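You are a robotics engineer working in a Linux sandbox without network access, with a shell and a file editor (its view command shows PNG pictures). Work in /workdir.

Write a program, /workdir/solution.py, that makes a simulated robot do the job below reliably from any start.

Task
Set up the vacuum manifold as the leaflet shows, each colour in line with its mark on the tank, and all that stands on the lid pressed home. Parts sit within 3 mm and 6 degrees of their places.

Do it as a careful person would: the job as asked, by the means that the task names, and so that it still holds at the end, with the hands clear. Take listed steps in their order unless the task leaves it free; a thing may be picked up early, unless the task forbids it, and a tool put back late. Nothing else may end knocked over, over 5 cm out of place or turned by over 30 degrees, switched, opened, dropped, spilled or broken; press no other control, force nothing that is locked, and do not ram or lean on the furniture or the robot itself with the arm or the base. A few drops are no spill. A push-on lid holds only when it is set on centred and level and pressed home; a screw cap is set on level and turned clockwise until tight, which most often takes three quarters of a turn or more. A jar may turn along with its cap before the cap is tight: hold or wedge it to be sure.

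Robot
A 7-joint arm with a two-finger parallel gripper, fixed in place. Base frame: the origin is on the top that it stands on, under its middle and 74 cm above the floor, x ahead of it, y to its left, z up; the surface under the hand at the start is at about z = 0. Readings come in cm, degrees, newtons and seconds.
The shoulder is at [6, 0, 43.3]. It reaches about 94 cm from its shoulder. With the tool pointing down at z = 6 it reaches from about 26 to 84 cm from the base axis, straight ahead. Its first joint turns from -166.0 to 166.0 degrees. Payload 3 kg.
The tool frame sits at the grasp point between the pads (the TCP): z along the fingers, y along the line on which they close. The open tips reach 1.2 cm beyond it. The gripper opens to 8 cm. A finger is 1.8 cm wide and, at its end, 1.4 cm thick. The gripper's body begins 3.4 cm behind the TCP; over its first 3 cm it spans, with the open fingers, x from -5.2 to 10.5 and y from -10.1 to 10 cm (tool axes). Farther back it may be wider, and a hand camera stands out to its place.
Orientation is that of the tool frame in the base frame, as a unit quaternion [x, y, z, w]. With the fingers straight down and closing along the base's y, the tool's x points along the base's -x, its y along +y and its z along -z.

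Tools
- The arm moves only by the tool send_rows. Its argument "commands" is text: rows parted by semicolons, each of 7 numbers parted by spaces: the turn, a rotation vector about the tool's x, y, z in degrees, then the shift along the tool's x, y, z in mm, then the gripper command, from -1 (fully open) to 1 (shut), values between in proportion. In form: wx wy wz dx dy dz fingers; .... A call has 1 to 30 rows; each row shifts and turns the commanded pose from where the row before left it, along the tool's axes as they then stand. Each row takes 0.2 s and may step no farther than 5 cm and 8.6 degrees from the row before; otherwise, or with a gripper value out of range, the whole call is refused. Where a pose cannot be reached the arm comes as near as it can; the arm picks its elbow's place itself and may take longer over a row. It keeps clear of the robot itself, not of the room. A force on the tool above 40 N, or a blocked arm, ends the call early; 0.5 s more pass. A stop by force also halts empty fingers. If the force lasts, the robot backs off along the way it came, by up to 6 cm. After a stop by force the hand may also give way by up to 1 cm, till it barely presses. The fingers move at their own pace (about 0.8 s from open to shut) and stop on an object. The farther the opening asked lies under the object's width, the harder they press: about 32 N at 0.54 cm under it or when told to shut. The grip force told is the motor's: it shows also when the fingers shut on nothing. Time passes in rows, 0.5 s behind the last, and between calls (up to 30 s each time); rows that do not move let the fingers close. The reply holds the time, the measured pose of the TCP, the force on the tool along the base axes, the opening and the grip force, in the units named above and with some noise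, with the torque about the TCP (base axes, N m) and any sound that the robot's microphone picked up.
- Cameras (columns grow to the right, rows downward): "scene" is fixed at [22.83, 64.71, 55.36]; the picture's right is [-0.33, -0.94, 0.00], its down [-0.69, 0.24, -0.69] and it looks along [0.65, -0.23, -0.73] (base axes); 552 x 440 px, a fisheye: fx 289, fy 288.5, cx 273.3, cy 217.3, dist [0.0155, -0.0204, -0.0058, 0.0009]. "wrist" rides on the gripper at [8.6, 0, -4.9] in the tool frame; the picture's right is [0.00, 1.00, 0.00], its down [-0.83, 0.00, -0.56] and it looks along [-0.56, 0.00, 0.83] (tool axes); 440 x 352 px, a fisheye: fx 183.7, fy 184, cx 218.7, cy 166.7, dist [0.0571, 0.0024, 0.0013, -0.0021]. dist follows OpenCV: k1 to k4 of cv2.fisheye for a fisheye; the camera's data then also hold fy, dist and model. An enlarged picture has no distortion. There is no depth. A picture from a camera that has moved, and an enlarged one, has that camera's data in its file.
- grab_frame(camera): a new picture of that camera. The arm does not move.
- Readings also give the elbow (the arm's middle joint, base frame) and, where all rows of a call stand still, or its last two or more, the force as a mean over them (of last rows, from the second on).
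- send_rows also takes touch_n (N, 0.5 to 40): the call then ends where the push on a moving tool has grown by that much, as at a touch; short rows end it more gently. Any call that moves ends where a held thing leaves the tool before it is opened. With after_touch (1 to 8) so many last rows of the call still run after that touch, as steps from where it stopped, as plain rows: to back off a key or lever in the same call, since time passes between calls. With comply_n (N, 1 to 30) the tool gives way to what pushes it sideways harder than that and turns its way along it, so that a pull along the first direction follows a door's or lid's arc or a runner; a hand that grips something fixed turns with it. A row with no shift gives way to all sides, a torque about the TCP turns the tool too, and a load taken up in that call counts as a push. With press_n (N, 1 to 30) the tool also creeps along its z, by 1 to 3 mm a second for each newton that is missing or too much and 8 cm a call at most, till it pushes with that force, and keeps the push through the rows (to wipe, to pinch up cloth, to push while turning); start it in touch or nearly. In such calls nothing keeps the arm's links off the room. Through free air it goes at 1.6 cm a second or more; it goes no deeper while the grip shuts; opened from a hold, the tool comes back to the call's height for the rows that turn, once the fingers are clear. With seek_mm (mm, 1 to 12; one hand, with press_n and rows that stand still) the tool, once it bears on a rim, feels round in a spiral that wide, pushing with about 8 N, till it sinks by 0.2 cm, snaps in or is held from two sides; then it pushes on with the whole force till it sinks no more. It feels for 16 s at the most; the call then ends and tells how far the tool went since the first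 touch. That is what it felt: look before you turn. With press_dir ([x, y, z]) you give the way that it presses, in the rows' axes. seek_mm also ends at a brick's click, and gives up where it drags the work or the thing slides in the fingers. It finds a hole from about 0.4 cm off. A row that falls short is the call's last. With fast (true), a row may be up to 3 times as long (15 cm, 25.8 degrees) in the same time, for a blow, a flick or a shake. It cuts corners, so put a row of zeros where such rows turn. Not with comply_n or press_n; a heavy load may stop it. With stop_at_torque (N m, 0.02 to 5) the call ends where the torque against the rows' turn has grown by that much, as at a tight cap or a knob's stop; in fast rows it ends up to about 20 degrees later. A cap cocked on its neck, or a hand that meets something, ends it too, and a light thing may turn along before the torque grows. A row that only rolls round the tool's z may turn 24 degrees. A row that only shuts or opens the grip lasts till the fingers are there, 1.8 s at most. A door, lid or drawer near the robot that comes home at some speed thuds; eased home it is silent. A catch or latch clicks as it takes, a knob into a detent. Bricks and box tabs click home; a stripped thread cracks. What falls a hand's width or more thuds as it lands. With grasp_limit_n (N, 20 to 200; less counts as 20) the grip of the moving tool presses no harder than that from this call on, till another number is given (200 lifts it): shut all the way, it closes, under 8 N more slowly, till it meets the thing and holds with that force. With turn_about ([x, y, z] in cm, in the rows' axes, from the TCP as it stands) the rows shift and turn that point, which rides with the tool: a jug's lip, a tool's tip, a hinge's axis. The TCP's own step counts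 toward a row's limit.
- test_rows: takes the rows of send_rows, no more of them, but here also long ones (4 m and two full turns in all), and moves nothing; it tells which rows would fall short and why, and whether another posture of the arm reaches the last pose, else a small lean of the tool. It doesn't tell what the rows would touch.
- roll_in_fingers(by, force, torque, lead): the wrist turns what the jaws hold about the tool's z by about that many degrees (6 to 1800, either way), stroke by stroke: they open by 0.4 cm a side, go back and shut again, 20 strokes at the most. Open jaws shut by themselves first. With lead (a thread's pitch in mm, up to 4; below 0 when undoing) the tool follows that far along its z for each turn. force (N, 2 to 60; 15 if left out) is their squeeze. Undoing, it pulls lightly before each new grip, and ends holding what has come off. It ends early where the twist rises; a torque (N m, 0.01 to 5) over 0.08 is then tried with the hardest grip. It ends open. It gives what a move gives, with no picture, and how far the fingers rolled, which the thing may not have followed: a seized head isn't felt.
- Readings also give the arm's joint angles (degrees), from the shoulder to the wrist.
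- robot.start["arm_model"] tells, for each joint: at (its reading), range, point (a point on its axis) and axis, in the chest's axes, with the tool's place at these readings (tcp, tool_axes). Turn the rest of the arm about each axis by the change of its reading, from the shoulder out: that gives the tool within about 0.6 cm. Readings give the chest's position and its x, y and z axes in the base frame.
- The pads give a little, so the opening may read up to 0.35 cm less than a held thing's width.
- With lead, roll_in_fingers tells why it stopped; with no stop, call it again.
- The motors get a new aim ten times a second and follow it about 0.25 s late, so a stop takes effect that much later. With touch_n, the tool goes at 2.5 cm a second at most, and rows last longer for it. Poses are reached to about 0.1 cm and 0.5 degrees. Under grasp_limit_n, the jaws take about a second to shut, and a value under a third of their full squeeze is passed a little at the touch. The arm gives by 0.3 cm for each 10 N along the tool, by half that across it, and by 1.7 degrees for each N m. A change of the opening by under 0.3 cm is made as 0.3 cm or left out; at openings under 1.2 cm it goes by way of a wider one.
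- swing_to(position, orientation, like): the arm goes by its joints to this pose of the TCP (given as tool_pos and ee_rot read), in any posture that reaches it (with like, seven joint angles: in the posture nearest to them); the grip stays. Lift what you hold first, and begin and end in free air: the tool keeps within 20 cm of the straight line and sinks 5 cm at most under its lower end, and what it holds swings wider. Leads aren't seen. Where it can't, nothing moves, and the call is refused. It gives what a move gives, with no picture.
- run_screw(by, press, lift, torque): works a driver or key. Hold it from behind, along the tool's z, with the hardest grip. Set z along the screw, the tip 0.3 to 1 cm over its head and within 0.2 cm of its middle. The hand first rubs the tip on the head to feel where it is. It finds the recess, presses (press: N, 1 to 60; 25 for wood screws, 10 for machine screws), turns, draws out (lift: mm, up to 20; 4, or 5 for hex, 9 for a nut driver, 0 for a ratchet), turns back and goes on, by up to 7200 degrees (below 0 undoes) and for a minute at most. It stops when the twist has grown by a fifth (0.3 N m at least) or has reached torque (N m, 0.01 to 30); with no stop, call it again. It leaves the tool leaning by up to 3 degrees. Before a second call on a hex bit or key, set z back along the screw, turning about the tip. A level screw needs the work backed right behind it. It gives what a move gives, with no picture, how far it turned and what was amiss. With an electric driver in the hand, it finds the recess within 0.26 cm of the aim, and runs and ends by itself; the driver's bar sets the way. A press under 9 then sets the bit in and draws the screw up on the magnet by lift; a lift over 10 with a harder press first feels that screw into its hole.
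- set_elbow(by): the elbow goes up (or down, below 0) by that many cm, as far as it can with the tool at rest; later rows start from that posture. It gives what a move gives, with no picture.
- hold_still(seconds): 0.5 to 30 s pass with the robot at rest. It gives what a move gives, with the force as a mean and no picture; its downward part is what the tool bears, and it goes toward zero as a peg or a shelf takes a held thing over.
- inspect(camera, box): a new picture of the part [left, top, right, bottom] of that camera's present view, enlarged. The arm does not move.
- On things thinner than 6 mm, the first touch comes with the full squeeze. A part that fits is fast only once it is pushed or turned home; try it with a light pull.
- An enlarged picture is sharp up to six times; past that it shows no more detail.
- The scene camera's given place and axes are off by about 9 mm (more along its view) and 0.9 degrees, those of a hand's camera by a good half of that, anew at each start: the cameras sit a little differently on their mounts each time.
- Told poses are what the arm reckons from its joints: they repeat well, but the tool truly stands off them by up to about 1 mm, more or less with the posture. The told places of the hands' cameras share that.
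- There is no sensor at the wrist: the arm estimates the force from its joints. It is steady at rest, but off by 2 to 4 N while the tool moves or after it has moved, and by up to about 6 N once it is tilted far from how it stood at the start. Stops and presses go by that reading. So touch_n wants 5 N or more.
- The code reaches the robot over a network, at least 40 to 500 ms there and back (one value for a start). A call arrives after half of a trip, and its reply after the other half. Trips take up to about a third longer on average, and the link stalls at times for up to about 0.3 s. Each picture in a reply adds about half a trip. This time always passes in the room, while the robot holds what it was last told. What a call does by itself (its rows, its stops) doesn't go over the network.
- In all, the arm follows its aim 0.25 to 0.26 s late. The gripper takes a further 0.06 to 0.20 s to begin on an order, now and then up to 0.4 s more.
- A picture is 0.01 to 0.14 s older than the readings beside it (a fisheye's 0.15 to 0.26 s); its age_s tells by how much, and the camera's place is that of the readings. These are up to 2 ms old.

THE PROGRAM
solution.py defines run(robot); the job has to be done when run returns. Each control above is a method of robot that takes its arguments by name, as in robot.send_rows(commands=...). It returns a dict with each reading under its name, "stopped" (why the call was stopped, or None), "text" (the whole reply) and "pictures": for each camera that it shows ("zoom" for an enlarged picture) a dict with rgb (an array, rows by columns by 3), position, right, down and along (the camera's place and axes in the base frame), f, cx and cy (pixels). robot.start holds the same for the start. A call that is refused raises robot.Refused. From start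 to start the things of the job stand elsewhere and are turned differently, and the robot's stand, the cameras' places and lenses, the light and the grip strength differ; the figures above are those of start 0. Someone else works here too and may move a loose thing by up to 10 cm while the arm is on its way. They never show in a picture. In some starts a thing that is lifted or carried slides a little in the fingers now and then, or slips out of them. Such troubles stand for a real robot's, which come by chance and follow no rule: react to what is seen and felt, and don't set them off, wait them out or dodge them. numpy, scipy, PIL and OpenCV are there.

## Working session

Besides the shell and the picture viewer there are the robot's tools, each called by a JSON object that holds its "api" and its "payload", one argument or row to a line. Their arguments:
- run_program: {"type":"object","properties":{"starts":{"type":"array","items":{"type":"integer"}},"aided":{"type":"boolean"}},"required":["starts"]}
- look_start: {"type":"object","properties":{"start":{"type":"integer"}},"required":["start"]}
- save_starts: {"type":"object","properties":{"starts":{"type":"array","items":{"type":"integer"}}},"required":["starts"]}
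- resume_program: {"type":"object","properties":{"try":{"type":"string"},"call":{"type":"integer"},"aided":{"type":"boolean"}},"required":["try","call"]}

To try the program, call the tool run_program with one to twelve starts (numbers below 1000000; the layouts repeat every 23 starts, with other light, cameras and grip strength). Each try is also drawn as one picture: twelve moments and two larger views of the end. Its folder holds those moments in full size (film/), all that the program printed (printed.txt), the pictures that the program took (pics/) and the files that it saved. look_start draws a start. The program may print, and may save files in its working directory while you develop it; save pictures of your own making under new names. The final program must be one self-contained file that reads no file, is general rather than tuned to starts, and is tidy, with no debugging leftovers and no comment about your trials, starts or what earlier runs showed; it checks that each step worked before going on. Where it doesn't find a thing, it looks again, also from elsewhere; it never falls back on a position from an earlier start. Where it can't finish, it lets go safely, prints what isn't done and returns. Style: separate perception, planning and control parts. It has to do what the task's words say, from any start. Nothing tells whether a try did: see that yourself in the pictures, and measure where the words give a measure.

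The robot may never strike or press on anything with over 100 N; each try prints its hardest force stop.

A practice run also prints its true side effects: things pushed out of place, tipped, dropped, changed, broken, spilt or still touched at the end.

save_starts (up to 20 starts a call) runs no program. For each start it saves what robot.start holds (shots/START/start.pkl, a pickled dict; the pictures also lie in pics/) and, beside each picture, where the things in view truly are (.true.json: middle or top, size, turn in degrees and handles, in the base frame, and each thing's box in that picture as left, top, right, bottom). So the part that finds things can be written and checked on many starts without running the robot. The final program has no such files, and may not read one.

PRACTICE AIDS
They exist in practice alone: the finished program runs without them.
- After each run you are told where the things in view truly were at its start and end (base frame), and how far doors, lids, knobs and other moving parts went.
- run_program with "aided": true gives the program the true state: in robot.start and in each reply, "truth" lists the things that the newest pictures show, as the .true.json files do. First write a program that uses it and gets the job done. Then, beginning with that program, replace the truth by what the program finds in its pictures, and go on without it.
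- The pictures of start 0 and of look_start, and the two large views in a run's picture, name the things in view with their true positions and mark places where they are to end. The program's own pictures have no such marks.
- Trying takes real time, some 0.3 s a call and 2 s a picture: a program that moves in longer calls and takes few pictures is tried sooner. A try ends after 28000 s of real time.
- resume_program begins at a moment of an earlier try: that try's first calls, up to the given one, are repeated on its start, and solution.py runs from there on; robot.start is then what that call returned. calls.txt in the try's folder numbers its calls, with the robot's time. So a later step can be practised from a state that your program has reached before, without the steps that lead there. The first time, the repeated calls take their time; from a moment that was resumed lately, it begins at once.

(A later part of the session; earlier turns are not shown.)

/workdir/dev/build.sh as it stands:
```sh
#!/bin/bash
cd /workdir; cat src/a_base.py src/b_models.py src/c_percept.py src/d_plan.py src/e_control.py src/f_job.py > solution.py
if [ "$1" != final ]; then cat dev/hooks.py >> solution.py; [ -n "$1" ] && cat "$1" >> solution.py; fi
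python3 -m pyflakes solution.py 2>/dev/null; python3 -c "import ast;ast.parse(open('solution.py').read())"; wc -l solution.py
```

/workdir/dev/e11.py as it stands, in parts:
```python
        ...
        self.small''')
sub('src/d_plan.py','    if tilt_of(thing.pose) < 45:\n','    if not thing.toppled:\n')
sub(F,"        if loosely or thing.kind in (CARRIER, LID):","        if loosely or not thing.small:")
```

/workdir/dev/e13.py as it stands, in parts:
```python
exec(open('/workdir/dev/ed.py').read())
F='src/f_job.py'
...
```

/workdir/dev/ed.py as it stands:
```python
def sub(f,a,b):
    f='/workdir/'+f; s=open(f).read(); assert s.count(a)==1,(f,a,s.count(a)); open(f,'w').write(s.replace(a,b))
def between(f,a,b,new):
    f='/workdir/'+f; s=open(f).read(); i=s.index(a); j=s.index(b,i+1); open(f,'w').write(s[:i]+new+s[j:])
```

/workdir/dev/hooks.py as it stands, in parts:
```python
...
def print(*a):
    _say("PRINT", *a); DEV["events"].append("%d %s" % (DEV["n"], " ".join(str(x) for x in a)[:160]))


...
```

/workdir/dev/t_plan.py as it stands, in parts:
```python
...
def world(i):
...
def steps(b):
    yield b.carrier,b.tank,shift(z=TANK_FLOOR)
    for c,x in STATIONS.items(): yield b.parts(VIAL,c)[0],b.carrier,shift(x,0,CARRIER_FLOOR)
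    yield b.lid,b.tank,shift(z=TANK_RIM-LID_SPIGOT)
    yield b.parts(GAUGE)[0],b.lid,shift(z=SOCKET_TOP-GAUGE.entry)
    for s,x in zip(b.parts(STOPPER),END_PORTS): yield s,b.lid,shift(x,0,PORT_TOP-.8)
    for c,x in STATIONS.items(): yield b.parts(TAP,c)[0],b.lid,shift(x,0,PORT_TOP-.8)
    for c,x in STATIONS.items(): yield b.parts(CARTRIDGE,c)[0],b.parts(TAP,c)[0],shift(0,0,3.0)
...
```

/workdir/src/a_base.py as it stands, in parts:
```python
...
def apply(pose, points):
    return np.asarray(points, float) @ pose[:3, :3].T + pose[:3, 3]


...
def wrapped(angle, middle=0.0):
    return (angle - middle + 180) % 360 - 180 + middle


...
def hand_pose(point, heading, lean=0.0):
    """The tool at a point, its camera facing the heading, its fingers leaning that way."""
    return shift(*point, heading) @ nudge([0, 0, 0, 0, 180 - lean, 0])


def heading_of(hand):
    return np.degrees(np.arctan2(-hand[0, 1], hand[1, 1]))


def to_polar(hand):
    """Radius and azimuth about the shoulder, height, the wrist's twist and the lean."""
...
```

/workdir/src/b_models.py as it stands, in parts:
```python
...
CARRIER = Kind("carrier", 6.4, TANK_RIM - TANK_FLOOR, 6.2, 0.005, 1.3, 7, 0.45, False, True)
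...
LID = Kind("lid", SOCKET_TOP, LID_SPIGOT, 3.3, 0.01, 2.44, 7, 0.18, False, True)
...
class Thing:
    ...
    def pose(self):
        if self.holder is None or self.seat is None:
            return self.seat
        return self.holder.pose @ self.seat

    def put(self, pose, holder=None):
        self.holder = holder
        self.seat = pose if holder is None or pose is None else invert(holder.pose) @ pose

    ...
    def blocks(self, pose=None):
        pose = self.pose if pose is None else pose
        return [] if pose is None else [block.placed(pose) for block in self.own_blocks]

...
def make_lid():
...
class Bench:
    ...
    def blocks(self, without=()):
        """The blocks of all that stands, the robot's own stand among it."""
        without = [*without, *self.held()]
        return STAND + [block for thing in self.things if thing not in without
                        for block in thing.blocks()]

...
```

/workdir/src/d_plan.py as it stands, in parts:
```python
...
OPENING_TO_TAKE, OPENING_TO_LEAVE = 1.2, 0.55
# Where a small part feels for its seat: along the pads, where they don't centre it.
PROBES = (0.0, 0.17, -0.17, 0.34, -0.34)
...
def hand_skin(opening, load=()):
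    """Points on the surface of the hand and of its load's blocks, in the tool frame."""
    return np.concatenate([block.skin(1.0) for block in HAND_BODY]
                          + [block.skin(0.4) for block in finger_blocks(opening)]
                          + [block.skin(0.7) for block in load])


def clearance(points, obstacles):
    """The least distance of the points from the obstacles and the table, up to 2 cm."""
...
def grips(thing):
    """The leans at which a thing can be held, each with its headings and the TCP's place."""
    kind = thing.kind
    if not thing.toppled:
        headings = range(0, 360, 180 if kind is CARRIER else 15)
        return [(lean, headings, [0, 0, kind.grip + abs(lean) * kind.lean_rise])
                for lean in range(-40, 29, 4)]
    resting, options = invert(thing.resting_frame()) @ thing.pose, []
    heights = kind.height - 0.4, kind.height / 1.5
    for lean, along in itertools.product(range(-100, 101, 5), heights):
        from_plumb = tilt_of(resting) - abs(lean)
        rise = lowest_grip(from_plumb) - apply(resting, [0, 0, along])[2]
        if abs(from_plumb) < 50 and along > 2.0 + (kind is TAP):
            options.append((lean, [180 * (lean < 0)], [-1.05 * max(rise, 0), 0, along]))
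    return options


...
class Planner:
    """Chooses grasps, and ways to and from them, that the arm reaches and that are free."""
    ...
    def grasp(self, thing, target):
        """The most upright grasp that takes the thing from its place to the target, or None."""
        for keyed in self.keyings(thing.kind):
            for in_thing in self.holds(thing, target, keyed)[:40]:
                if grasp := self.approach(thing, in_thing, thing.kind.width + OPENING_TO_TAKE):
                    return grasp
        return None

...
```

```bash
cd /workdir; sed -n 44,62p runs/048_start7/log.txt | cut -c1-260; sed -n 1,120p src/b_models.py; ls runs/048_start7/film runs/048_start7/pics | tail -50
```

```text
[66 124] EVENT grip (1.1, 1.0999999999999999) 1.22 True
[68 130] EVENT PUSHED lid [ 12.92 -13.6 ] -148.39340502137082
[70 137] SWING [-40.7, 15.8, -53.5, 130.2, 7.9, 75.5, -13.2] [-90.9, 9.8, -2.6, 130.0, -2.8, 75.1, -3.8] [-0.05  0.05  0.01] None
[73 141]    fit candidates lid sup 0.86 n 220 [-0.13  0.05 -0.01  0.   -0.    0.02]
[73 141] EVENT SEEN lid [ 13.57 -14.74] -156.13328377660707
[73 141]    TRUE pushed lid [-0.06 -0.02 -0.02] yaw 0.1 tilt 0/0.0
[73 141] GRASP lid [ 16.57 -62.82   3.58  18.32 -28.  ] ways 17 18
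[74 145] SWING [-62.0, -1.2, 17.1, 121.9, 0.3, 79.0, 0.1] [-62.0, -1.2, 17.1, 121.9, 0.3, 79.0, 0.1] [0. 0. 0.] None
[76 150]    fit locate lid sup 0.79 n 158 [ 0.02  0.08 -0.1  -0.    0.   -0.11]
[77 155]       ~  ['stopped in row 22: TOUCH'] [13.6, -14.76, 3.81] F [-0.6, 3.0, 4.6] op 3.69
[78 156] PRINT Trying again, because the lid is not where it was.
[82 163]    fit candidates lid sup 0.86 n 220 [-0.12  0.04 -0.03  0.   -0.    0.06]
[82 163] GRASP lid [ 16.59 -62.91   3.58  18.22 -28.  ] ways 17 18
[84 170]    fit locate lid sup 0.80 n 161 [ 0.    0.06 -0.09 -0.    0.   -0.12]
[85 176]       ~  ['stopped in row 22: TOUCH'] [13.57, -14.7, 3.85] F [-0.4, 2.3, 4.6] op 3.69
[86 177] PRINT Trying again, because the lid is not where it was.
[88 182] SWING [-36.4, 6.5, -27.0, 135.0, 4.1, 67.5, -1.1] [-61.4, 5.6, -1.8, 135.3, 1.4, 67.1, 1.2] [ 0.06 -0.   -0.03] None
[91 185]    fit candidates lid sup 0.86 n 220 [-0.13  0.05 -0.02  0.   -0.   -0.09]
[91 185] GRASP lid [ 16.58 -62.81   3.58  18.34 -28.  ] ways 17 18
# ======================================================================================
# Models: the measures of the kit and of the robot, and the edges that a camera sees
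# ======================================================================================

TONES = {name: np.array(weights, float) for name, weights in dict(
    red=(1, -1, 0), yellow=(.5, .5, -1), green=(-1, 1, 0), blue=(-1, 0, 1),
    white=(0, 0, 1), light=(.4, .4, .2), dark=(-.4, -.4, -.2), any=(0, 0, 0)).items()}
HUES = dict(red=2, yellow=48, green=130, blue=215)
STATIONS = dict(red=-6.8, yellow=-3.6, green=3.6, blue=6.8)
END_PORTS = (-10.0, 10.0)
TRAY_COLUMNS, TRAY_ROW, TRAY_TOP = (-7.5, -2.5, 2.5, 7.5), 2.75, 1.8
TANK_FLOOR, TANK_RIM, MARK_HEIGHT = 1.2, 8.6, 1.65
CARRIER_FLOOR, CARRIER_TOP, CARRIER_WIDTH, HANDLE_LENGTH = 0.4, 3.2, 5.9, 2.2
LID_SPIGOT, LID_TOP, PORT_TOP, SOCKET_TOP, PORT_WIDTH = 0.6, 1.8, 2.7, 3.8, 1.1

# height: from foot to top; entry: how deep the foot goes into its seat; grip: the height
# of the TCP over the foot; lean_rise: what it grows by for each degree that the hand leans;
# width: between the pads; push: the force, in N, under which it slides in; slack: how far
# short of home it may then stand; snaps: it is a push fit; keyed: its turn matters;
# flange: by how much it is wider above the pads.
Kind = namedtuple("Kind", "name height entry grip lean_rise width push slack snaps keyed flange",
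                  defaults=[0.0])
CARRIER = Kind("carrier", 6.4, TANK_RIM - TANK_FLOOR, 6.2, 0.005, 1.3, 7, 0.45, False, True)
VIAL = Kind("vial", 5.8, CARRIER_TOP - CARRIER_FLOOR, 5.8, 0.02, 1.6, 7, 0.45, False, False)
LID = Kind("lid", SOCKET_TOP, LID_SPIGOT, 3.3, 0.01, 2.44, 7, 0.18, False, True)
GAUGE = Kind("gauge", 3.7, 1.1, 3.2, 0.0, 3.95, 7, 0.4, True, True)
STOPPER = Kind("stopper", 2.5, 0.8, 2.5, 0.01, 1.26, 7, 0.3, True, False)
TAP = Kind("tap", 3.8, 0.8, 3.65, 0.01, 1.26, 7, 0.3, True, True)
CARTRIDGE = Kind("cartridge", 6.6, 0.8, 5.5, 0.0, 1.56, 14, 0.35, True, False, 0.5)
COLOURED_BANDS = {VIAL: (4.0, 5.4), TAP: (2.4, 3.7), CARTRIDGE: (3.2, 6.2)}
# The sections of a part from its foot up: top, radius and tone (None: the part's colour).
PROFILES = {VIAL: [(3.6, 0.8, "any"), (5.62, 0.81, None)],
            STOPPER: [(0.8, 0.2, "white"), (2.5, 0.63, "dark")],
            TAP: [(0.8, 0.2, "white"), (3.8, 0.63, None)],
            CARTRIDGE: [(0.8, 0.2, "white"), (2.62, 0.78, "white"), (6.65, 0.78, None)]}
RESTING_TILTS = (0, 45, 70, 90, 111, 180)  # on its foot, propped up, lying, on its lever or head

SHOULDER_HEIGHT, ARM_LENGTHS, ELBOW_OFFSET = 43.3, (31.6, 38.4), 8.25
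WRIST_OFFSET, WRIST_RADIUS, HAND_LENGTH = 8.8, 6.8, 20.7
FINGER_TIP, CAMERA_OFFSET = 1.2, 8.6
JOINT_RANGES = np.array([[-160, 160], [-96, 96], [-160, 160], [36, 172.5], [-120, 120],
                         [-30, 175], [-204, 114]])
STAND_PLATE = Block.box(-2.6, 4.3, 17.4, 17.4, 6.7, 10.0)
STAND = [STAND_PLATE, Block.post(0, 0, 11.0, 0, 6.7), Block.post(*SHOULDER, 8.5, 10.0, 50.0)]
HAND_BODY = [Block.box(0, 0, 2.1, 10.3, -11.5, -3.4), Block.box(-4.2, 0, 1.1, 2.0, -8.8, -4.4),
             Block(nudge([9.45, 0, -6.6, 0, -34, 0]), [1.7, 2.0, 1.3])]
HAND_NECK = Block.post(0, 0, 5.2, -26.0, -11.5)
BEHIND_TANK = Block.box(-3, 26, 21, 10, 0, 27)  # where the leaflet stands, in the tank's frame


def finger_blocks(opening):
    """The pads and the slanting shanks of the two fingers, in the tool frame."""
    blocks = []
    for side in (-1, 1):
        blocks.append(Block.box(0, side * (opening / 2 + 0.73), 0.9, 0.73, -0.7, 1.2))
        blocks.append(Block(nudge([0, side * (opening / 2 + 1.8), -1.7, side * 33, 0, 0]),
                            [1.05, 0.35, 1.25]))
    return blocks


Samples = namedtuple("Samples", "points tangents outward tones")


class Outline:
    """Points on a thing's edges. Each has a tone that is stronger inside than outside."""

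    def __init__(self):
        self.rows = np.zeros((0, 5, 3))
        self.tubes = []

    def _add(self, points, tangents, outward, tone, facing):
        columns = np.broadcast_arrays(points, tangents, outward, tone, facing)
        self.rows = np.concatenate([self.rows, np.stack(columns, 1)])
        return self

    @staticmethod
    def _circle(x, y, z, radius, count):
        angles = np.arange(count) * 2 * np.pi / count
        radial = np.c_[np.cos(angles), np.sin(angles), np.zeros(count)]
        return [x, y, z] + radius * radial, np.cross([0, 0, 1], radial), radial

    def disc(self, x, y, z, radius, tone, count=24, far_only=False):
        """The border of a level disc."""
        points, tangents, radial = self._circle(x, y, z, radius, count)
        return self._add(points, tangents, radial, tone, [0, 0, 0.2] - radial * far_only)

    def hem(self, z, radius, tone, way, count=40, far=False):
        """The near or far half of the lower (way -1) or upper (way 1) border of a band."""
        points, tangents, radial = self._circle(0, 0, z, radius, count)
        return self._add(points, tangents, [0, 0, way], tone, -radial if far else radial)

    def line(self, start, end, outward, tone, count, facing=(0, 0, 0)):
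        start, end = np.array(start, float), np.array(end, float)
        points = np.linspace(start, end, count + 2)[1:-1]
        return self._add(points, (end - start) / np.linalg.norm(end - start), outward, tone, facing)

    def rectangle(self, half_x, half_y, z, tone, facing=0, counts=(22, 12)):
        """The border of a level plate; facing 1 keeps its near sides, -1 its far sides."""
        for side in (-1, 1):
            across, along = np.array([0, side, 0]), np.array([side, 0, 0])
            self.line([-half_x, side * half_y, z], [half_x, side * half_y, z], across, tone,
                      counts[0], facing * across)
            self.line([side * half_x, -half_y, z], [side * half_x, half_y, z], along, tone,
                      counts[1], facing * along)
        return self

    def tube(self, bottom, top, radius, tone, count=8):
        """The two flanks of a cylinder round the z axis."""
        self.tubes.append((np.eye(4), np.linspace(bottom, top, count + 2)[1:-1], radius, tone))
        return self

    def join(self, other, pose):
        rows = other.rows.copy()
        rows[:, 0] = apply(pose, rows[:, 0])
        rows[:, [1, 2, 4]] = rows[:, [1, 2, 4]] @ pose[:3, :3].T
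        self.rows = np.concatenate([self.rows, rows])
        self.tubes += [(pose @ tube[0],) + tube[1:] for tube in other.tubes]
        return self

    def rims(self):
081_zoom.json
081_zoom.png
091_wrist.json
091_wrist.png
092_zoom.json
092_zoom.png
096_zoom.json
096_zoom.png
102_wrist.json
102_wrist.png
103_zoom.json
103_zoom.png
106_zoom.json
106_zoom.png
113_wrist.json
113_wrist.png
114_zoom.json
114_zoom.png
117_zoom.json
117_zoom.png
123_wrist.json
123_wrist.png
124_zoom.json
124_zoom.png
127_zoom.json
127_zoom.png
133_wrist.json
133_wrist.png
134_zoom.json
134_zoom.png
136_zoom.json
136_zoom.png
142_wrist.json
142_wrist.png
143_zoom.json
143_zoom.png
146_zoom.json
146_zoom.png
153_wrist.json
153_wrist.png
154_zoom.json
154_zoom.png
156_zoom.json
156_zoom.png
163_wrist.json
163_wrist.png
164_zoom.json
164_zoom.png
166_zoom.json
166_zoom.png
```

```bash
cd /workdir; sed -n 120,390p src/b_models.py
```

```text
    def rims(self):
        """The outline without the flanks of its cylinders."""
        outline = Outline()
        outline.rows = self.rows
        return outline

    def seen_from(self, eye):
        """The samples that face an eye, given in the thing's frame."""
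        sight = eye - self.rows[:, 0]
        sight /= np.linalg.norm(sight, axis=1, keepdims=True)
        grazing = np.where(np.abs(self.rows[:, 2, 2]) > 0.5, 0.2, 0.0)
        rows = [self.rows[(self.rows[:, 4] * sight).sum(1) >= grazing, :4]]
        for pose, heights, radius, tone in self.tubes:
            x, y, _ = apply(invert(pose), eye)
            if np.hypot(x, y) < 3 * radius:
                continue
            for side in (-1, 1):
                angle = np.arctan2(y, x) + side * np.arccos(radius / np.hypot(x, y))
                outward = pose[:3, :3] @ [np.cos(angle), np.sin(angle), 0]
                points = pose[:3, 3] + radius * outward + np.outer(heights, pose[:3, 2])
                rows.append(np.stack(np.broadcast_arrays(points, pose[:3, 2], outward, tone), 1))
        return Samples(*np.concatenate(rows).transpose(1, 0, 2))


class Thing:
    """Something on the bench. It stands by itself, or at a seat on its holder."""

    def __init__(self, name, outline, blocks, level, kind=None, colour=None):
        self.name, self.outline, self.own_blocks, self.level = name, outline, blocks, level
        self.kind, self.colour = kind, colour
        self.holder, self.seat, self.toppled = None, None, False
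        self.small = kind not in (None, CARRIER, LID)

    @property
    def pose(self):
        if self.holder is None or self.seat is None:
            return self.seat
        return self.holder.pose @ self.seat

    def put(self, pose, holder=None):
        self.holder = holder
        self.seat = pose if holder is None or pose is None else invert(holder.pose) @ pose

    def seen_at(self, pose):
        """Notes a new place; whatever bears the thing has moved along with it."""
        if self.holder is None:
            self.seat = pose
        else:
            self.holder.seen_at(pose @ invert(self.seat))

    def root(self):
        """What stands on the bench and bears the thing."""
        return self if self.holder is None else self.holder.root()

    def landmark(self):
        """The large thing that shows best where this one stands: itself or what bears it."""
        return self.holder and self.holder.landmark() if self.small else self

    def depth(self):
        """How far the thing has to rise to come free of what holds it."""
        return 0.0 if self.holder is None else self.holder.level - self.seat[2, 3]

    def resting_frame(self):
        """The upright frame under the middle of a fallen part, its x towards the part's top."""
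        ends = apply(self.pose, [[0, 0, 0], [0, 0, self.kind.height]])
        x, y, _ = ends[1] - ends[0]
        lowest = np.r_[ends, self.blocks()[0].corners()][:, 2].min()
        return shift(*ends.mean(0)[:2], lowest, np.degrees(np.arctan2(y, x)))

    def blocks(self, pose=None):
        pose = self.pose if pose is None else pose
        return [] if pose is None else [block.placed(pose) for block in self.own_blocks]

    def corners(self, pose=None):
        return np.concatenate([block.corners() for block in self.blocks(pose)])


def make_tank():
    outline = Outline().rectangle(11.7, 4.0, TANK_RIM, TONES["dark"])
    outline.rectangle(11.0, 3.3, TANK_RIM, TONES["light"])
    blocks = [Block.box(0, 0, 12.5, 5.0, 0, 0.8), Block.box(13.1, 0, 1.5, 0.8, 5.0, 7.0)]
    for side in (-1, 1):
        blocks.append(Block.box(0, side * 3.65, 11.7, 0.35, TANK_RIM - 0.6, TANK_RIM))
        blocks.append(Block.box(side * 11.35, 0, 0.35, 4.0, TANK_RIM - 0.6, TANK_RIM))
        for wall in (Block.box(0, side * 3.65, 11.7, 0.35, 0.8, TANK_RIM - 0.6),
                     Block.box(side * 11.35, 0, 0.35, 4.0, 0.8, TANK_RIM - 0.6)):
            blocks.append(Block(wall.pose, wall.half, clear=True))
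    return Thing("tank", outline, blocks, TANK_RIM)


def colour_rings(z, outer, inner):
    outline = Outline()
    for colour, x in STATIONS.items():
        outline.disc(x, 0, z, outer, TONES[colour]).disc(x, 0, z, inner, -TONES[colour], 18)
    return outline


def make_carrier():
    outline = colour_rings(CARRIER_TOP, 1.5, 0.95)
    outline.rectangle(10.8, 2.9, CARRIER_TOP, TONES["white"], -1, (14, 6))
    blocks = [Block.box(0, 0, 10.8, 3.1, 0, CARRIER_TOP),
              Block.box(0, 0, HANDLE_LENGTH / 2, CARRIER.width / 2, CARRIER_TOP, CARRIER.height)]
    return Thing("carrier", outline, blocks, CARRIER_TOP, CARRIER)


def make_lid():
    outline = colour_rings(LID_TOP, 1.42, 0.87)
    outline.rectangle(11.7, 3.98, LID_TOP, TONES["white"], -1, (14, 6))
    blocks = [Block.box(0, 0, 11.7, 4.0, 0, LID_TOP), Block.post(0, 0, 1.22, LID_TOP, SOCKET_TOP)]
    for x in (*STATIONS.values(), *END_PORTS):
        outline.disc(x, 0, PORT_TOP - 0.08, 0.21, TONES["dark"], 8)
        blocks.append(Block.post(x, 0, PORT_WIDTH / 2, LID_TOP, PORT_TOP - 0.03))
    return Thing("lid", outline, blocks, LID_TOP, LID)


def make_part(kind, colour=None):
    """A small part, in a frame at its foot."""
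    outline, tone = Outline(), TONES.get(colour)
    if kind is VIAL:
        outline.tube(3.6, 5.6, 0.81, tone).hem(3.6, 0.81, tone, -1).hem(5.62, 0.81, tone, 1)
        outline.disc(0, 0, 5.8, 0.8, TONES["any"], 24, True)
        blocks = [Block.post(0, 0, 0.8, 0, 5.8)]
    elif kind is TAP:
        outline.tube(0.8, 1.5, 0.63, tone, 4).tube(2.4, 3.8, 0.63, tone, 6)
        outline.hem(0.8, 0.63, tone, -1).disc(0, 0, 3.8, 0.63, tone, 24, True)
        outline.disc(0, 0, 3.72, 0.21, -tone, 10)
        blocks = [Block.post(0, 0, 0.63, 0.8, 3.8), Block.box(0, -0.35, 0.35, 1.2, 1.5, 2.2),
                  Block.box(0, -1.35, 0.8, 0.15, 1.55, 2.15)]
    elif kind is CARTRIDGE:
        outline.tube(2.8, 6.0, 0.78, tone, 12).hem(2.65, 0.78, tone, -1)
        outline.disc(0, 0, 6.65, 0.635, -tone).disc(0, 0, 6.65, 1.0, tone, 24, True)
        blocks = [Block.post(0, 0, 0.78, 0.8, 6.4), Block.post(0, 0, 1.0, 6.4, 6.65)]
    elif kind is STOPPER:
        outline.tube(1.0, 2.4, 0.63, TONES["dark"]).hem(0.95, 0.63, TONES["dark"], -1)
        outline.disc(0, 0, 2.55, 0.63, TONES["dark"], 24, True)
        blocks = [Block.post(0, 0, 0.63, 0.8, 2.5)]
    else:
        outline.disc(0, 0, 3.8, 1.84, TONES["white"], 32).hem(2.05, 1.97, TONES["any"], -1)
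        outline.disc(0, 0, 3.8, 1.9, TONES["any"], 32, True)
        blocks = [Block.post(0, 0, 2.0, 2.0, 3.75), Block.post(0, 0, 0.6, 1.1, 2.0)]
    name = kind.name if colour is None else f"{colour} {kind.name}"
    return Thing(name, outline, blocks, kind.height, kind, colour)


def fallen_outline(part, tilt):
    """The contour, seen from above, of a part that rests at such a tilt, however it is turned."""
    outline, bottom, solid = Outline(), 0.0, part.kind is not VIAL
    for top, radius, tone in PROFILES.get(part.kind, []):
        tone, count = TONES[tone or part.colour], int(30 * radius)
        outline.tube(bottom, top, radius, tone, int(4 * (top - bottom)))
        outline.hem(bottom, radius, tone, -1, count, solid and tilt > 140)
        outline.hem(top, radius, tone, 1, count, solid and tilt < 40)
        bottom = top
    return outline if bottom else part.outline


def at_rest(kind, tilt):
    """The pose of a part that rests over the origin, its top tilted towards x."""
    middle = np.abs(shift(yaw=tilt)[0, :2]) @ [kind.height / 2, kind.width / 2]
    return nudge([0, 0, middle, 0, tilt, 0]) @ shift(z=-kind.height / 2)


def postures(part):
    """The outlines of a part on its foot and on its side, each with the level of most edges."""
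    options = [(part.outline, part.outline.rows[:, 0, 2].mean())]
    if part.kind in PROFILES:
        lying = Outline().join(fallen_outline(part, 90), at_rest(part.kind, 90))
        options.append((lying, part.kind.width / 2))
    return options


def lever_outline():
    """A tap's lever from above: the handle and the barrel that bears it."""
    tone, z = TONES["any"], 1.95
    outline = Outline().line([-0.8, -1.37, z], [0.8, -1.37, z], [0, -1, 0], tone, 12)
    for side in (-1, 1):
        outline.line([side * 0.4, -1.1, z], [side * 0.8, -1.1, z], [0, 1, 0], tone, 4)
        outline.line([side * 0.8, -1.37, z], [side * 0.8, -1.1, z], [side, 0, 0], tone, 2)
        outline.line([side * 0.36, -1.1, 1.85], [side * 0.36, -0.7, 1.85], [side, 0, 0], tone, 3)
    return outline


def needle_outline():
    """The red needle on the gauge's dial."""
    needle = Outline()
    for side in (-1, 1):
        y = side * 0.05
        needle.line([0.1, y, 3.8], [1.3, y, 3.8], [0, side, 0], TONES["red"], 12)
    return Outline().join(needle, shift(yaw=-45))


POINTERS = {TAP: lever_outline(), GAUGE: needle_outline()}


def close_outline(thing):
    """A thing's outline with the faint edges that show only when it is in the hand."""
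    outline, tone = Outline().join(thing.outline, np.eye(4)), TONES["any"]
    if thing.kind is TAP:
        outline.hem(3.8, 0.63, tone, 1, 32)
    elif thing.kind is CARTRIDGE:
        outline.hem(6.5, 0.98, tone, -1, 32).hem(6.65, 0.98, tone, 1, 32)
        outline.disc(0, 0, 6.65, 0.98, tone, 32, True)
    return outline


def make_tray():
    outline = Outline().rectangle(10.0, 5.0, TRAY_TOP, TONES["dark"], -1, (26, 16))
    return Thing("tray", outline, [Block.box(0, 0, 10.0, 5.0, 0, TRAY_TOP)], TRAY_TOP)


def tray_row(side, depth, columns=TRAY_COLUMNS):
    return [shift(x, side * TRAY_ROW, TRAY_TOP - depth) for x in columns]


TRAY_PLANS = {
    "vial tray": {VIAL: tray_row(1, 1.4), TAP: tray_row(-1, TAP.entry)},
    "cartridge tray": {CARTRIDGE: tray_row(1, CARTRIDGE.entry),
                       STOPPER: tray_row(-1, STOPPER.entry, TRAY_COLUMNS[:2]),
                       GAUGE: tray_row(-1, GAUGE.entry, [6.0])},
}


class Bench:
    """All that is known of the things and of their places."""

    def __init__(self):
        self.forget()

    def forget(self):
        self.tank, self.carrier, self.lid = make_tank(), make_carrier(), make_lid()
        self.things = [self.tank, self.carrier, self.lid]
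        self.border = None  # round the part of the table on which the things stood at first

    def note_border(self):
        corners = np.concatenate([thing.corners() for thing in self.things])
        self.border = cv2.convexHull(np.float32(corners[:, :2]))

    def open_places(self, without):
        """Points on the table that lie far from its edges and from all things, the best first."""
        points = np.array([(x, y, 0.5) for x in range(15, 85, 4) for y in range(-72, 73, 4)])
        room = np.min([[cv2.pointPolygonTest(self.border, point[:2], True) for point in points],
                       *(block.distance(points) for block in self.blocks(without))], 0)
        return [points[index, :2] for index in np.argsort(-room) if room[index] > 3]

    def parts(self, kind, colour=None):
        return [thing for thing in self.things if thing.kind is kind and thing.colour == colour]

    def family(self, thing):
        """The thing and all that it bears."""
        borne = [self.family(other) for other in self.things if other.holder is thing]
        return sum(borne, [thing])

    def held(self):
        return [thing for thing in self.things
                if thing.holder is not None and not isinstance(thing.holder, Thing)]

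    def blocks(self, without=()):
        """The blocks of all that stands, the robot's own stand among it."""
        without = [*without, *self.held()]
        return STAND + [block for thing in self.things if thing not in without
                        for block in thing.blocks()]

    def outline(self, thing):
        """The edges of the thing and of all that sits on it without play, in its frame."""
        outline = Outline().join(thing.outline, np.eye(4))
        for other in self.things:
            if other.holder is thing and thing not in (self.tank, self.carrier):
                outline.join(self.outline(other), other.seat)
        return outline
```

```bash
cd /workdir; cat dev/t_plan.py; cat dev/t_plan3.py; ls runs | tail -30
```

```text
import sys,pickle,time,json; sys.path.insert(0,'/workdir/dev')
exec(''.join(open(f'/workdir/src/{n}.py').read() for n in ('a_base','b_models','c_percept','d_plan')))
np.set_printoptions(precision=0,suppress=True,linewidth=200)
def tr(i):
    t={}
    for c in ('scene','wrist'):
        for x in json.load(open(f'/workdir/shots/{i}/pics/000_{c}.true.json'))['things']: t[x['name']]=x
    f=lambda n,d: shift(*t[n]['centre'][:2],0,t[n]['yaw'])@shift(*d)
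    return dict(tank=f('manifold tank',[-1.05,0]),carrier=f('vial carrier',[0,0]),lid=f('manifold lid',[0,0]),trayA=f('red vial',[-2.5,-2.75]),trayB=f('red cartridge',[-7.5,-2.75]))
def world(i):
    T=tr(i); b=Bench()
    b.tank.put(T['tank']); b.carrier.put(T['carrier']); b.lid.put(T['lid'])
    for k,plan,cols in (('trayA','vial tray','yellow blue red green green red blue yellow'.split()),('trayB','cartridge tray','blue yellow green red'.split()+[None]*3)):
        t=make_tray(); t.put(T[k]); b.things.append(t)
        for (kind,seat),c in zip([(k,s) for k,ss in TRAY_PLANS[plan].items() for s in ss],cols):
            p=make_part(kind,c); p.holder,p.seat=t,seat; b.things.append(p)
    b.note_border()
    return b
def steps(b):
    yield b.carrier,b.tank,shift(z=TANK_FLOOR)
    for c,x in STATIONS.items(): yield b.parts(VIAL,c)[0],b.carrier,shift(x,0,CARRIER_FLOOR)
    yield b.lid,b.tank,shift(z=TANK_RIM-LID_SPIGOT)
    yield b.parts(GAUGE)[0],b.lid,shift(z=SOCKET_TOP-GAUGE.entry)
    for s,x in zip(b.parts(STOPPER),END_PORTS): yield s,b.lid,shift(x,0,PORT_TOP-.8)
    for c,x in STATIONS.items(): yield b.parts(TAP,c)[0],b.lid,shift(x,0,PORT_TOP-.8)
    for c,x in STATIONS.items(): yield b.parts(CARTRIDGE,c)[0],b.parts(TAP,c)[0],shift(0,0,3.0)
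if __name__=='__main__':
  for i in eval(sys.argv[1]):
    d=pickle.load(open(f'/workdir/shots/{i}/start.pkl','rb')); b=world(i); P=Planner(b); out='%2d'%i; t0=time.time(); last=from_polar(50,0,27)
    for th,h,seat in steps(b):
        try:
            g=P.grasp(th,h.pose@seat); pol=to_polar(th.pose@g.hand); c,tg=P.placing(th,g.hand,h.pose@seat)
            side=[np.linalg.norm((w-th.pose@g.hand)[:2,3]) for w in (g.way_in[0],g.way_out[-1])]
            top=at_height(tg@g.hand,HIGHWAY)
            bad=sum(not reachable(p) for p in sum(route(last,g.way_in[0])+route(g.way_out[-1],top),[])); last=top
            cl=clearance(apply(th.pose@g.hand,hand_skin(th.kind.width+1.2)),b.blocks([th])); cl2=clearance(apply(tg@g.hand,hand_skin(th.kind.width+.55)),b.blocks([th]))
            if pol[4] or abs(pol[3])>90 or max(side)>.1 or bad or min(cl,cl2)<.2 or len(sys.argv)>2:
                if abs(pol[4])>.1 or abs(pol[3])>90 or max(side)>.1 or bad or min(cl,cl2)<.2 or len(sys.argv)>2:
                    out+='\n    %-16s r%.0f tw%.0f>%.0f lean%.0f side %.0f/%.0f cl %.2f/%.2f %s'%(th.name,pol[0],pol[3],to_polar(top)[3],pol[4],*side,cl,cl2,'BAD%d'%bad if bad else '')
        except Stuck as e: out+='\n    STUCK '+th.name; tg=h.pose@seat
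        th.put(tg,h)
    print(out,' %.0fs'%(time.time()-t0),flush=True)
import sys; sys.argv=sys.argv[:1]
exec(open('/workdir/dev/t_plan.py').read().split("if __name__")[0])
np.set_printoptions(precision=1,suppress=True,linewidth=200)
for i in range(23):
    b=world(i); P=Planner(b)
    for th,h,seat in steps(b):
        tg=h.pose@seat
        if th.kind is STOPPER:
            g=P.grasp(th,tg)
            print(i,th.name,g and to_polar(th.pose@g.hand),end=' | ',flush=True)
        th.put(tg,h)
    print()
038_start308
038_start309
038_start310
038_start311
039_start303
039_start310
040_start303
041_start303
042_start303
043_start15
043_start19
044_start312
044_start313
044_start314
044_start315
044_start316
044_start317
044_start318
044_start319
044_start320
044_start321
044_start322
044_start323
045_start313
046_start314
046_start321
047_start15
047_start7
048_start15
048_start7
```

```bash
cd /workdir; export OMP_NUM_THREADS=1; cat > dev/t_lid.py <<'E'
import sys; sys.argv=sys.argv[:1]
exec(open('/workdir/dev/t_plan.py').read().split("if __name__")[0])
np.set_printoptions(precision=2,suppress=True,linewidth=200)
lid=make_lid(); lid.put(np.eye(4)); own=[lid.blocks()[0]]+lid.blocks()[2:]
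print('headings',list(range(0,91,15)))
for lean,hs,pt in grips(lid):
    print(lean,np.array([clearance(apply(hand_pose(pt,h,lean),hand_skin(3.64))+[0,0,0],own) for h in range(0,91,15)]), np.array([clearance(apply(hand_pose(pt,h,lean),hand_skin(3.64)),own[1:]) for h in range(0,91,15)]))
for i in range(23):
    b=world(i); P=Planner(b); S=list(steps(b))
    for th,h,seat in S[:5]: th.put(h.pose@seat,h)
    th,h,seat=S[5]
    g=P.grasp(th,h.pose@seat)
    print(i,'r %.1f'%to_polar(th.pose)[0],'lean %.0f heading %.0f'%(to_polar(th.pose@g.hand)[4],heading_of(g.hand)),'own %.2f'%clearance(apply(th.pose@g.hand,hand_skin(3.64)),th.blocks()[2:]),flush=True)
E
python3 dev/t_lid.py
```

```text
headings [0, 15, 30, 45, 60, 75, 90]
-40 [0.4 0.4 0.4 0.4 0.4 0.  0. ] [0.99 0.99 1.3  0.87 0.42 0.   0.  ]
-36 [0.36 0.36 0.36 0.36 0.36 0.   0.  ] [1.43 1.43 1.26 0.79 0.36 0.   0.  ]
-32 [0.33 0.33 0.33 0.33 0.28 0.   0.  ] [1.87 1.76 1.24 0.72 0.28 0.   0.  ]
-28 [0.3  0.3  0.3  0.3  0.25 0.   0.  ] [2.   1.77 1.24 0.69 0.25 0.   0.  ]
-24 [0.28 0.28 0.28 0.28 0.14 0.   0.  ] [2.   1.8  1.27 0.7  0.14 0.   0.  ]
-20 [0.26 0.26 0.26 0.26 0.02 0.   0.  ] [2.   1.84 1.31 0.74 0.02 0.   0.  ]
-16 [0.26 0.26 0.26 0.26 0.08 0.   0.  ] [2.   1.9  1.37 0.8  0.08 0.   0.  ]
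-12 [0.26 0.26 0.26 0.26 0.14 0.   0.  ] [2.   1.96 1.44 0.87 0.14 0.   0.  ]
-8 [0.27 0.27 0.27 0.27 0.21 0.   0.  ] [2.   2.   1.51 0.94 0.21 0.   0.  ]
-4 [0.28 0.28 0.28 0.28 0.28 0.   0.  ] [2.   2.   1.59 1.01 0.28 0.   0.  ]
0 [0.3 0.3 0.3 0.3 0.3 0.  0. ] [2.   2.   1.67 1.1  0.36 0.   0.  ]
4 [0.28 0.28 0.28 0.28 0.28 0.   0.  ] [2.   2.   1.59 1.01 0.28 0.   0.  ]
8 [0.27 0.27 0.27 0.27 0.21 0.   0.  ] [2.   2.   1.51 0.94 0.21 0.   0.  ]
12 [0.26 0.26 0.26 0.26 0.14 0.   0.  ] [2.   1.96 1.44 0.87 0.14 0.   0.  ]
16 [0.26 0.26 0.26 0.26 0.08 0.   0.  ] [2.   1.9  1.37 0.8  0.08 0.   0.  ]
20 [0.26 0.26 0.26 0.26 0.02 0.   0.  ] [1.74 1.84 1.31 0.74 0.02 0.   0.  ]
24 [0.28 0.28 0.28 0.28 0.14 0.   0.  ] [1.08 1.38 1.27 0.7  0.14 0.   0.  ]
28 [0.3  0.3  0.3  0.3  0.25 0.   0.  ] [0.57 1.02 1.24 0.69 0.25 0.   0.  ]
0 r 26.4 lean -8 heading 180 own 2.00
1 r 24.3 lean -12 heading 180 own 2.00
2 r 23.0 lean 8 heading -0 own 2.00
3 r 20.5 lean -20 heading 180 own 2.00
4 r 24.2 lean -12 heading 180 own 2.00
5 r 24.4 lean -12 heading 165 own 1.96
6 r 29.5 lean 0 heading 180 own 2.00
7 r 24.1 lean 8 heading -30 own 1.51
8 r 29.5 lean 0 heading -165 own 2.00
9 r 20.8 lean 12 heading -0 own 2.00
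10 r 22.8 lean 8 heading -0 own 2.00
11 r 21.2 lean 12 heading -0 own 2.00
12 r 27.5 lean -8 heading 180 own 2.00
13 r 23.5 lean -12 heading 180 own 2.00
14 r 25.6 lean -12 heading 165 own 1.96
15 r 25.7 lean -16 heading 135 own 0.80
16 r 23.1 lean -12 heading 180 own 2.00
17 r 25.0 lean -12 heading 165 own 1.96
18 r 23.9 lean -12 heading -165 own 1.96
19 r 19.0 lean -16 heading -165 own 1.90
20 r 20.7 lean -20 heading 180 own 2.00
21 r 21.8 lean -16 heading 180 own 2.00
22 r 22.2 lean 8 heading -0 own 2.00
```

```bash
cd /workdir; export OMP_NUM_THREADS=1; python3 - <<'E'
exec(open('/workdir/dev/ed.py').read())
sub('src/d_plan.py','''        headings = range(0, 360, 180 if kind is CARRIER else 15)
''','''        headings = [heading for heading in range(0, 360, 15)
                    if abs(wrapped(2 * heading)) / 2 <= MOST_ASKEW.get(kind, 90)]
''')
sub('src/d_plan.py','''# Where a small part feels''','''# How far the hand may be turned on the flat handle, and before it meets the lid's ports.
MOST_ASKEW = {CARRIER: 0, LID: 45}
# Where a small part feels''')
E
python3 dev/t_move.py 1 lid "[7]" 1 13.57,-14.74,0,-156; python3 dev/t_move.py 1 lid "[7]" 1 15.4,-14.7,0,-156; (python3 dev/t_move.py 2 lid "range(0,12)" 3 > /tmp/a.txt &  python3 dev/t_move.py 3 lid "range(12,23)" 3 > /tmp/b.txt; wait); cat /tmp/a.txt /tmp/b.txt | grep -v "[0-9] OK"; cat /tmp/a.txt /tmp/b.txt | wc -l; cat runs/044_start320/printed.txt runs/044_start321/printed.txt
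```

```text
7 [ 13.6 -14.7] r17 yaw -156  haul x-4 h150 l-21 by [ 6.1 -3.9 -0. ] OK 3s
7 [ 15.4 -14.7] r17 yaw -156  OK 0s
0 [ 20.6 -14.4] r21 yaw 157  OK 1s
0 [ 28.1 -17. ] r28 yaw 156  OK 1s
0 [ 23.5 -15.8] r24 yaw 146  OK 1s
1 [ -0.8 -24.8] r26 yaw 145  OK 1s
1 [ 13.7 -31.1] r32 yaw 137  OK 1s
1 [  0.4 -25. ] r26 yaw 146  OK 1s
2 [ 24.6 -14.9] r24 yaw 179  OK 1s
2 [ 10.4 -15.9] r16 yaw -178  haul x-10 h-30 l14 by [ 8.1 -3.8  0. ] OK 4s
2 [ 20.4 -26.1] r30 yaw 169  OK 1s
3 [26.5 -5.1] r21 yaw -165  OK 1s
3 [27.9 -7. ] r23 yaw -160  OK 1s
3 [ 17.5 -16.5] r20 yaw -158  OK 1s
4 [30.2 -7.7] r25 yaw -136  OK 1s
4 [27.1 -7. ] r22 yaw -147  OK 1s
4 [27.4  9.9] r24 yaw -132  OK 1s
5 [33.4 -5. ] r28 yaw -137  OK 1s
5 [37.6  3. ] r32 yaw -131  OK 1s
5 [24.4 -0.2] r18 yaw -135  OK 1s
6 [ 24.3 -17. ] r25 yaw 177  OK 1s
6 [ 17.  -29.2] r31 yaw -171  OK 2s
6 [ 28.5 -26. ] r34 yaw 175  OK 1s
7 [ 13.  -22.1] r23 yaw -157  OK 1s
7 [ 15.5 -13.5] r17 yaw -142  OK 0s
7 [ 25.1 -25.9] r32 yaw -142  OK 1s
8 [ -4.  -23.9] r26 yaw 142  OK 1s
8 [ -4.  -32.6] r34 yaw 134  OK 1s
8 [ -2.6 -31.6] r33 yaw 132  OK 1s
9 [24.7 -5.6] r19 yaw 165  OK 1s
9 [ 25.4 -18.3] r27 yaw 175  OK 1s
9 [ 29.2 -14.8] r28 yaw 169  OK 1s
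10 [23.   9.5] r19 yaw -152  OK 1s
10 [25.2 -6.3] r20 yaw -149  OK 2s
10 [32.9  8.9] r28 yaw -143  OK 1s
11 [ 31.7 -14.7] r30 yaw 176  OK 1s
11 [ 30.1 -13.7] r28 yaw 166  OK 1s
11 [ 29.4 -14.5] r28 yaw 171  OK 1s
12 [ -2.2 -30.5] r32 yaw 115  OK 1s
12 [ -3.3 -26.5] r28 yaw 121  OK 1s
12 [ -4.3 -23.9] r26 yaw 121  OK 1s
13 [36.2  1.3] r30 yaw -134  OK 1s
13 [26.9 -3.6] r21 yaw -147  OK 1s
13 [36.4  2. ] r30 yaw -141  OK 1s
14 [  7.1 -31.7] r32 yaw 153  OK 1s
14 [  1.7 -21.1] r22 yaw 152  OK 1s
14 [ 12.4 -28.5] r29 yaw 152  OK 1s
15 [16.5 12.8] r17 yaw -69  haul x10 h60 l-42 by [ 4.2  5.9 -0. ] OK 3s
15 [20.8 11.8] r19 yaw -76  OK 0s
15 [24.7 15.2] r24 yaw -68  OK 1s
16 [ 14.9 -18.8] r21 yaw 127  OK 1s
16 [ 17.7 -20.7] r24 yaw 142  OK 1s
16 [ 20.5 -21.6] r26 yaw 135  OK 1s
17 [ 19.2 -25.5] r29 yaw -170  OK 2s
17 [ 17.  -20.2] r23 yaw -170  OK 1s
17 [ 24.5 -25.4] r31 yaw -180  OK 2s
18 [ 10.3 -22.4] r23 yaw 138  OK 1s
18 [ 20.6 -29.8] r33 yaw 128  OK 1s
18 [ 20.9 -14.2] r21 yaw 131  OK 1s
19 [ 18.6 -16. ] r20 yaw 129  OK 1s
19 [ 28.6 -12.6] r26 yaw 128  OK 1s
19 [ 26.9 -13.9] r25 yaw 137  OK 1s
20 [ 13.6 -24.1] r25 yaw 141  OK 1s
20 [ 15.2 -24.3] r26 yaw 143  OK 1s
20 [ 18.1 -25.3] r28 yaw 152  OK 1s
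21 [32.3  1.6] r26 yaw -106  OK 1s
21 [33.9  7.6] r29 yaw -110  OK 2s
21 [23.3 -0.1] r17 yaw -112  OK 1s
22 [  6.8 -23.7] r24 yaw 134  OK 1s
22 [ 10.7 -27.8] r28 yaw 144  OK 1s
22 [ 23.2 -16. ] r23 yaw 146  OK 1s
69
The manifold is set up.
Trying again, because the carrier is not where it was.
Trying again, because the arm was stopped in row 2: the force on the tool passed its limit at 40 N (the readings are from after the stop).
Trying again, because it slipped out of the fingers.
The manifold is set up.
```

```bash
cd /workdir; grep -n -i "force\|limit\|stop" runs/044_start320/calls.txt | head; echo; grep -n -i "limit" runs/044_start321/calls.txt | cut -c1-300| head; head -c 600 runs/044_start320/calls.txt; ls runs/044_start320
```

```text
1 1.1 s send_rows
2 3.9 s send_rows
3 4.0 s grab_frame
4 4.6 s inspect
5 7.2 s send_rows
6 7.3 s inspect
7 10.7 s send_rows
8 10.8 s inspect
9 16.2 s send_rows
10 16.2 s inspect
11 19.9 s send_rows
12 19.9 s grab_frame
13 21.4 s inspect
14 23.0 s send_rows
15 23.1 s grab_frame
16 24.5 s inspect
17 26.1 s send_rows
18 26.1 s grab_frame
19 26.6 s inspect
20 26.8 s inspect
21 31.1 s send_rows
22 31.2 s inspect
23 34.6 s send_rows
24 35.6 s send_rows
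25 38.3 s send_rows
26 39.7 s send_rows
27 42.2 s send_rows
28 42.3 s inspect
29 42.4 s inspect
30 44.0 s send_rows
31 44.0 s inspect
32 46.3 s send_calls.txt
film
film.png
pics
printed.txt
solution.py
```

```bash
cd /workdir; export OMP_NUM_THREADS=1; sed -i 's/if th.kind is STOPPER:/if th.kind is CARTRIDGE:/' dev/t_plan3.py; sed -i 's/print(i,th.name,g and to_polar(th.pose@g.hand),end/print(i,th.name[:3],g and to_polar(th.pose@g.hand)[3:],end/' dev/t_plan3.py; time python3 dev/t_plan3.py
```

```text
0 red [-208.1    8. ] | 0 yel [-19.7   0. ] | 0 gre [-203.2    4. ] | 0 blu [-17.1   0. ] | 
1 red [22.8  0. ] | 1 yel [47.4  0. ] | 1 gre [19.7  0. ] | 1 blu [75.5  0. ] | 
2 red [20.1 -8. ] | 2 yel [13.5 -4. ] | 2 gre [16.2 -8. ] | 2 blu [26.6  0. ] | 
3 red [ 48.5 -16. ] | 3 yel [34.2 -4. ] | 3 gre [40.3 -8. ] | 3 blu [29.5  0. ] | 
4 red [ 8.2 -8. ] | 4 yel [-4.8  0. ] | 4 gre [-5.7 -4. ] | 4 blu [25.8  0. ] | 
5 red [ 3.5 -4. ] | 5 yel [17.6  0. ] | 5 gre [3. 0.] | 5 blu [-42.7   0. ] | 
6 red [-20.3  -8. ] | 6 yel [-13.9   0. ] | 6 gre [-211.5    4. ] | 6 blu [-12.   0.] | 
7 red [-200.8    8. ] | 7 yel [0.5 0. ] | 7 gre [-17.2  -4. ] | 7 blu [17.4  0. ] | 
8 red [-201.2    8. ] | 8 yel [-15.   0.] | 8 gre [-17.6  -4. ] | 8 blu [1.9 0. ] | 
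9 red [41.6 -8. ] | 9 yel [30.4  0. ] | 9 gre [35.2 -4. ] | 9 blu [56.6  0. ] | 
10 red [ 13.4 -12. ] | 10 yel [9.4 0. ] | 10 gre [11. -4.] | 10 blu [8.1 0. ] | 
11 red [ 37.2 -12. ] | 11 yel [26.6  0. ] | 11 gre [31.1 -4. ] | 11 blu [38.2  0. ] | 
12 red [-199.9    8. ] | 12 yel [-14.1   0. ] | 12 gre [-16.5  -4. ] | 12 blu [2.7 0. ] | 
13 red [11.4 -8. ] | 13 yel [8. 0.] | 13 gre [ 9.4 -4. ] | 13 blu [37.  0.] | 
14 red [-209.4    8. ] | 14 yel [10.8  0. ] | 14 gre [12.8 -4. ] | 14 blu [24.4  0. ] | 
15 red [-17.8   0. ] | 15 yel [16.4  0. ] | 15 gre [-0.4  0. ] | 15 blu [-12.1   0. ] | 
16 red [45.7 -8. ] | 16 yel [34.  0.] | 16 gre [39.1  0. ] | 16 blu [29.9  0. ] | 
17 red [-14.1  -4. ] | 17 yel [-21.9   0. ] | 17 gre [5. 0.] | 17 blu [-19.4   0. ] | 
18 red [61.5  0. ] | 18 yel [48.7  0. ] | 18 gre [54.6  0. ] | 18 blu [58.7  0. ] | 
19 red [36.7 -8. ] | 19 yel [26.7  0. ] | 19 gre [31. -4.] | 19 blu [38.4  0. ] | 
20 red [20.3 -8. ] | 20 yel [14.6  0. ] | 20 gre [17. -4.] | 20 blu [42.8  0. ] | 
21 red [37.8 -4. ] | 21 yel [40.2  0. ] | 21 gre [45.8  0. ] | 21 blu [35.7  0. ] | 
22 red [ 34.3 -12. ] | 22 yel [24.5  0. ] | 22 gre [28.7 -4. ] | 22 blu [21.4  0. ] | 
real	2m38.151s
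user	2m37.854s
sys	0m0.069s
```

```bash
cd /workdir; dev/build.sh final; awk 'length>100' solution.py | wc -l; cp -r src src_old11
```

```text
2087 solution.py
0
```

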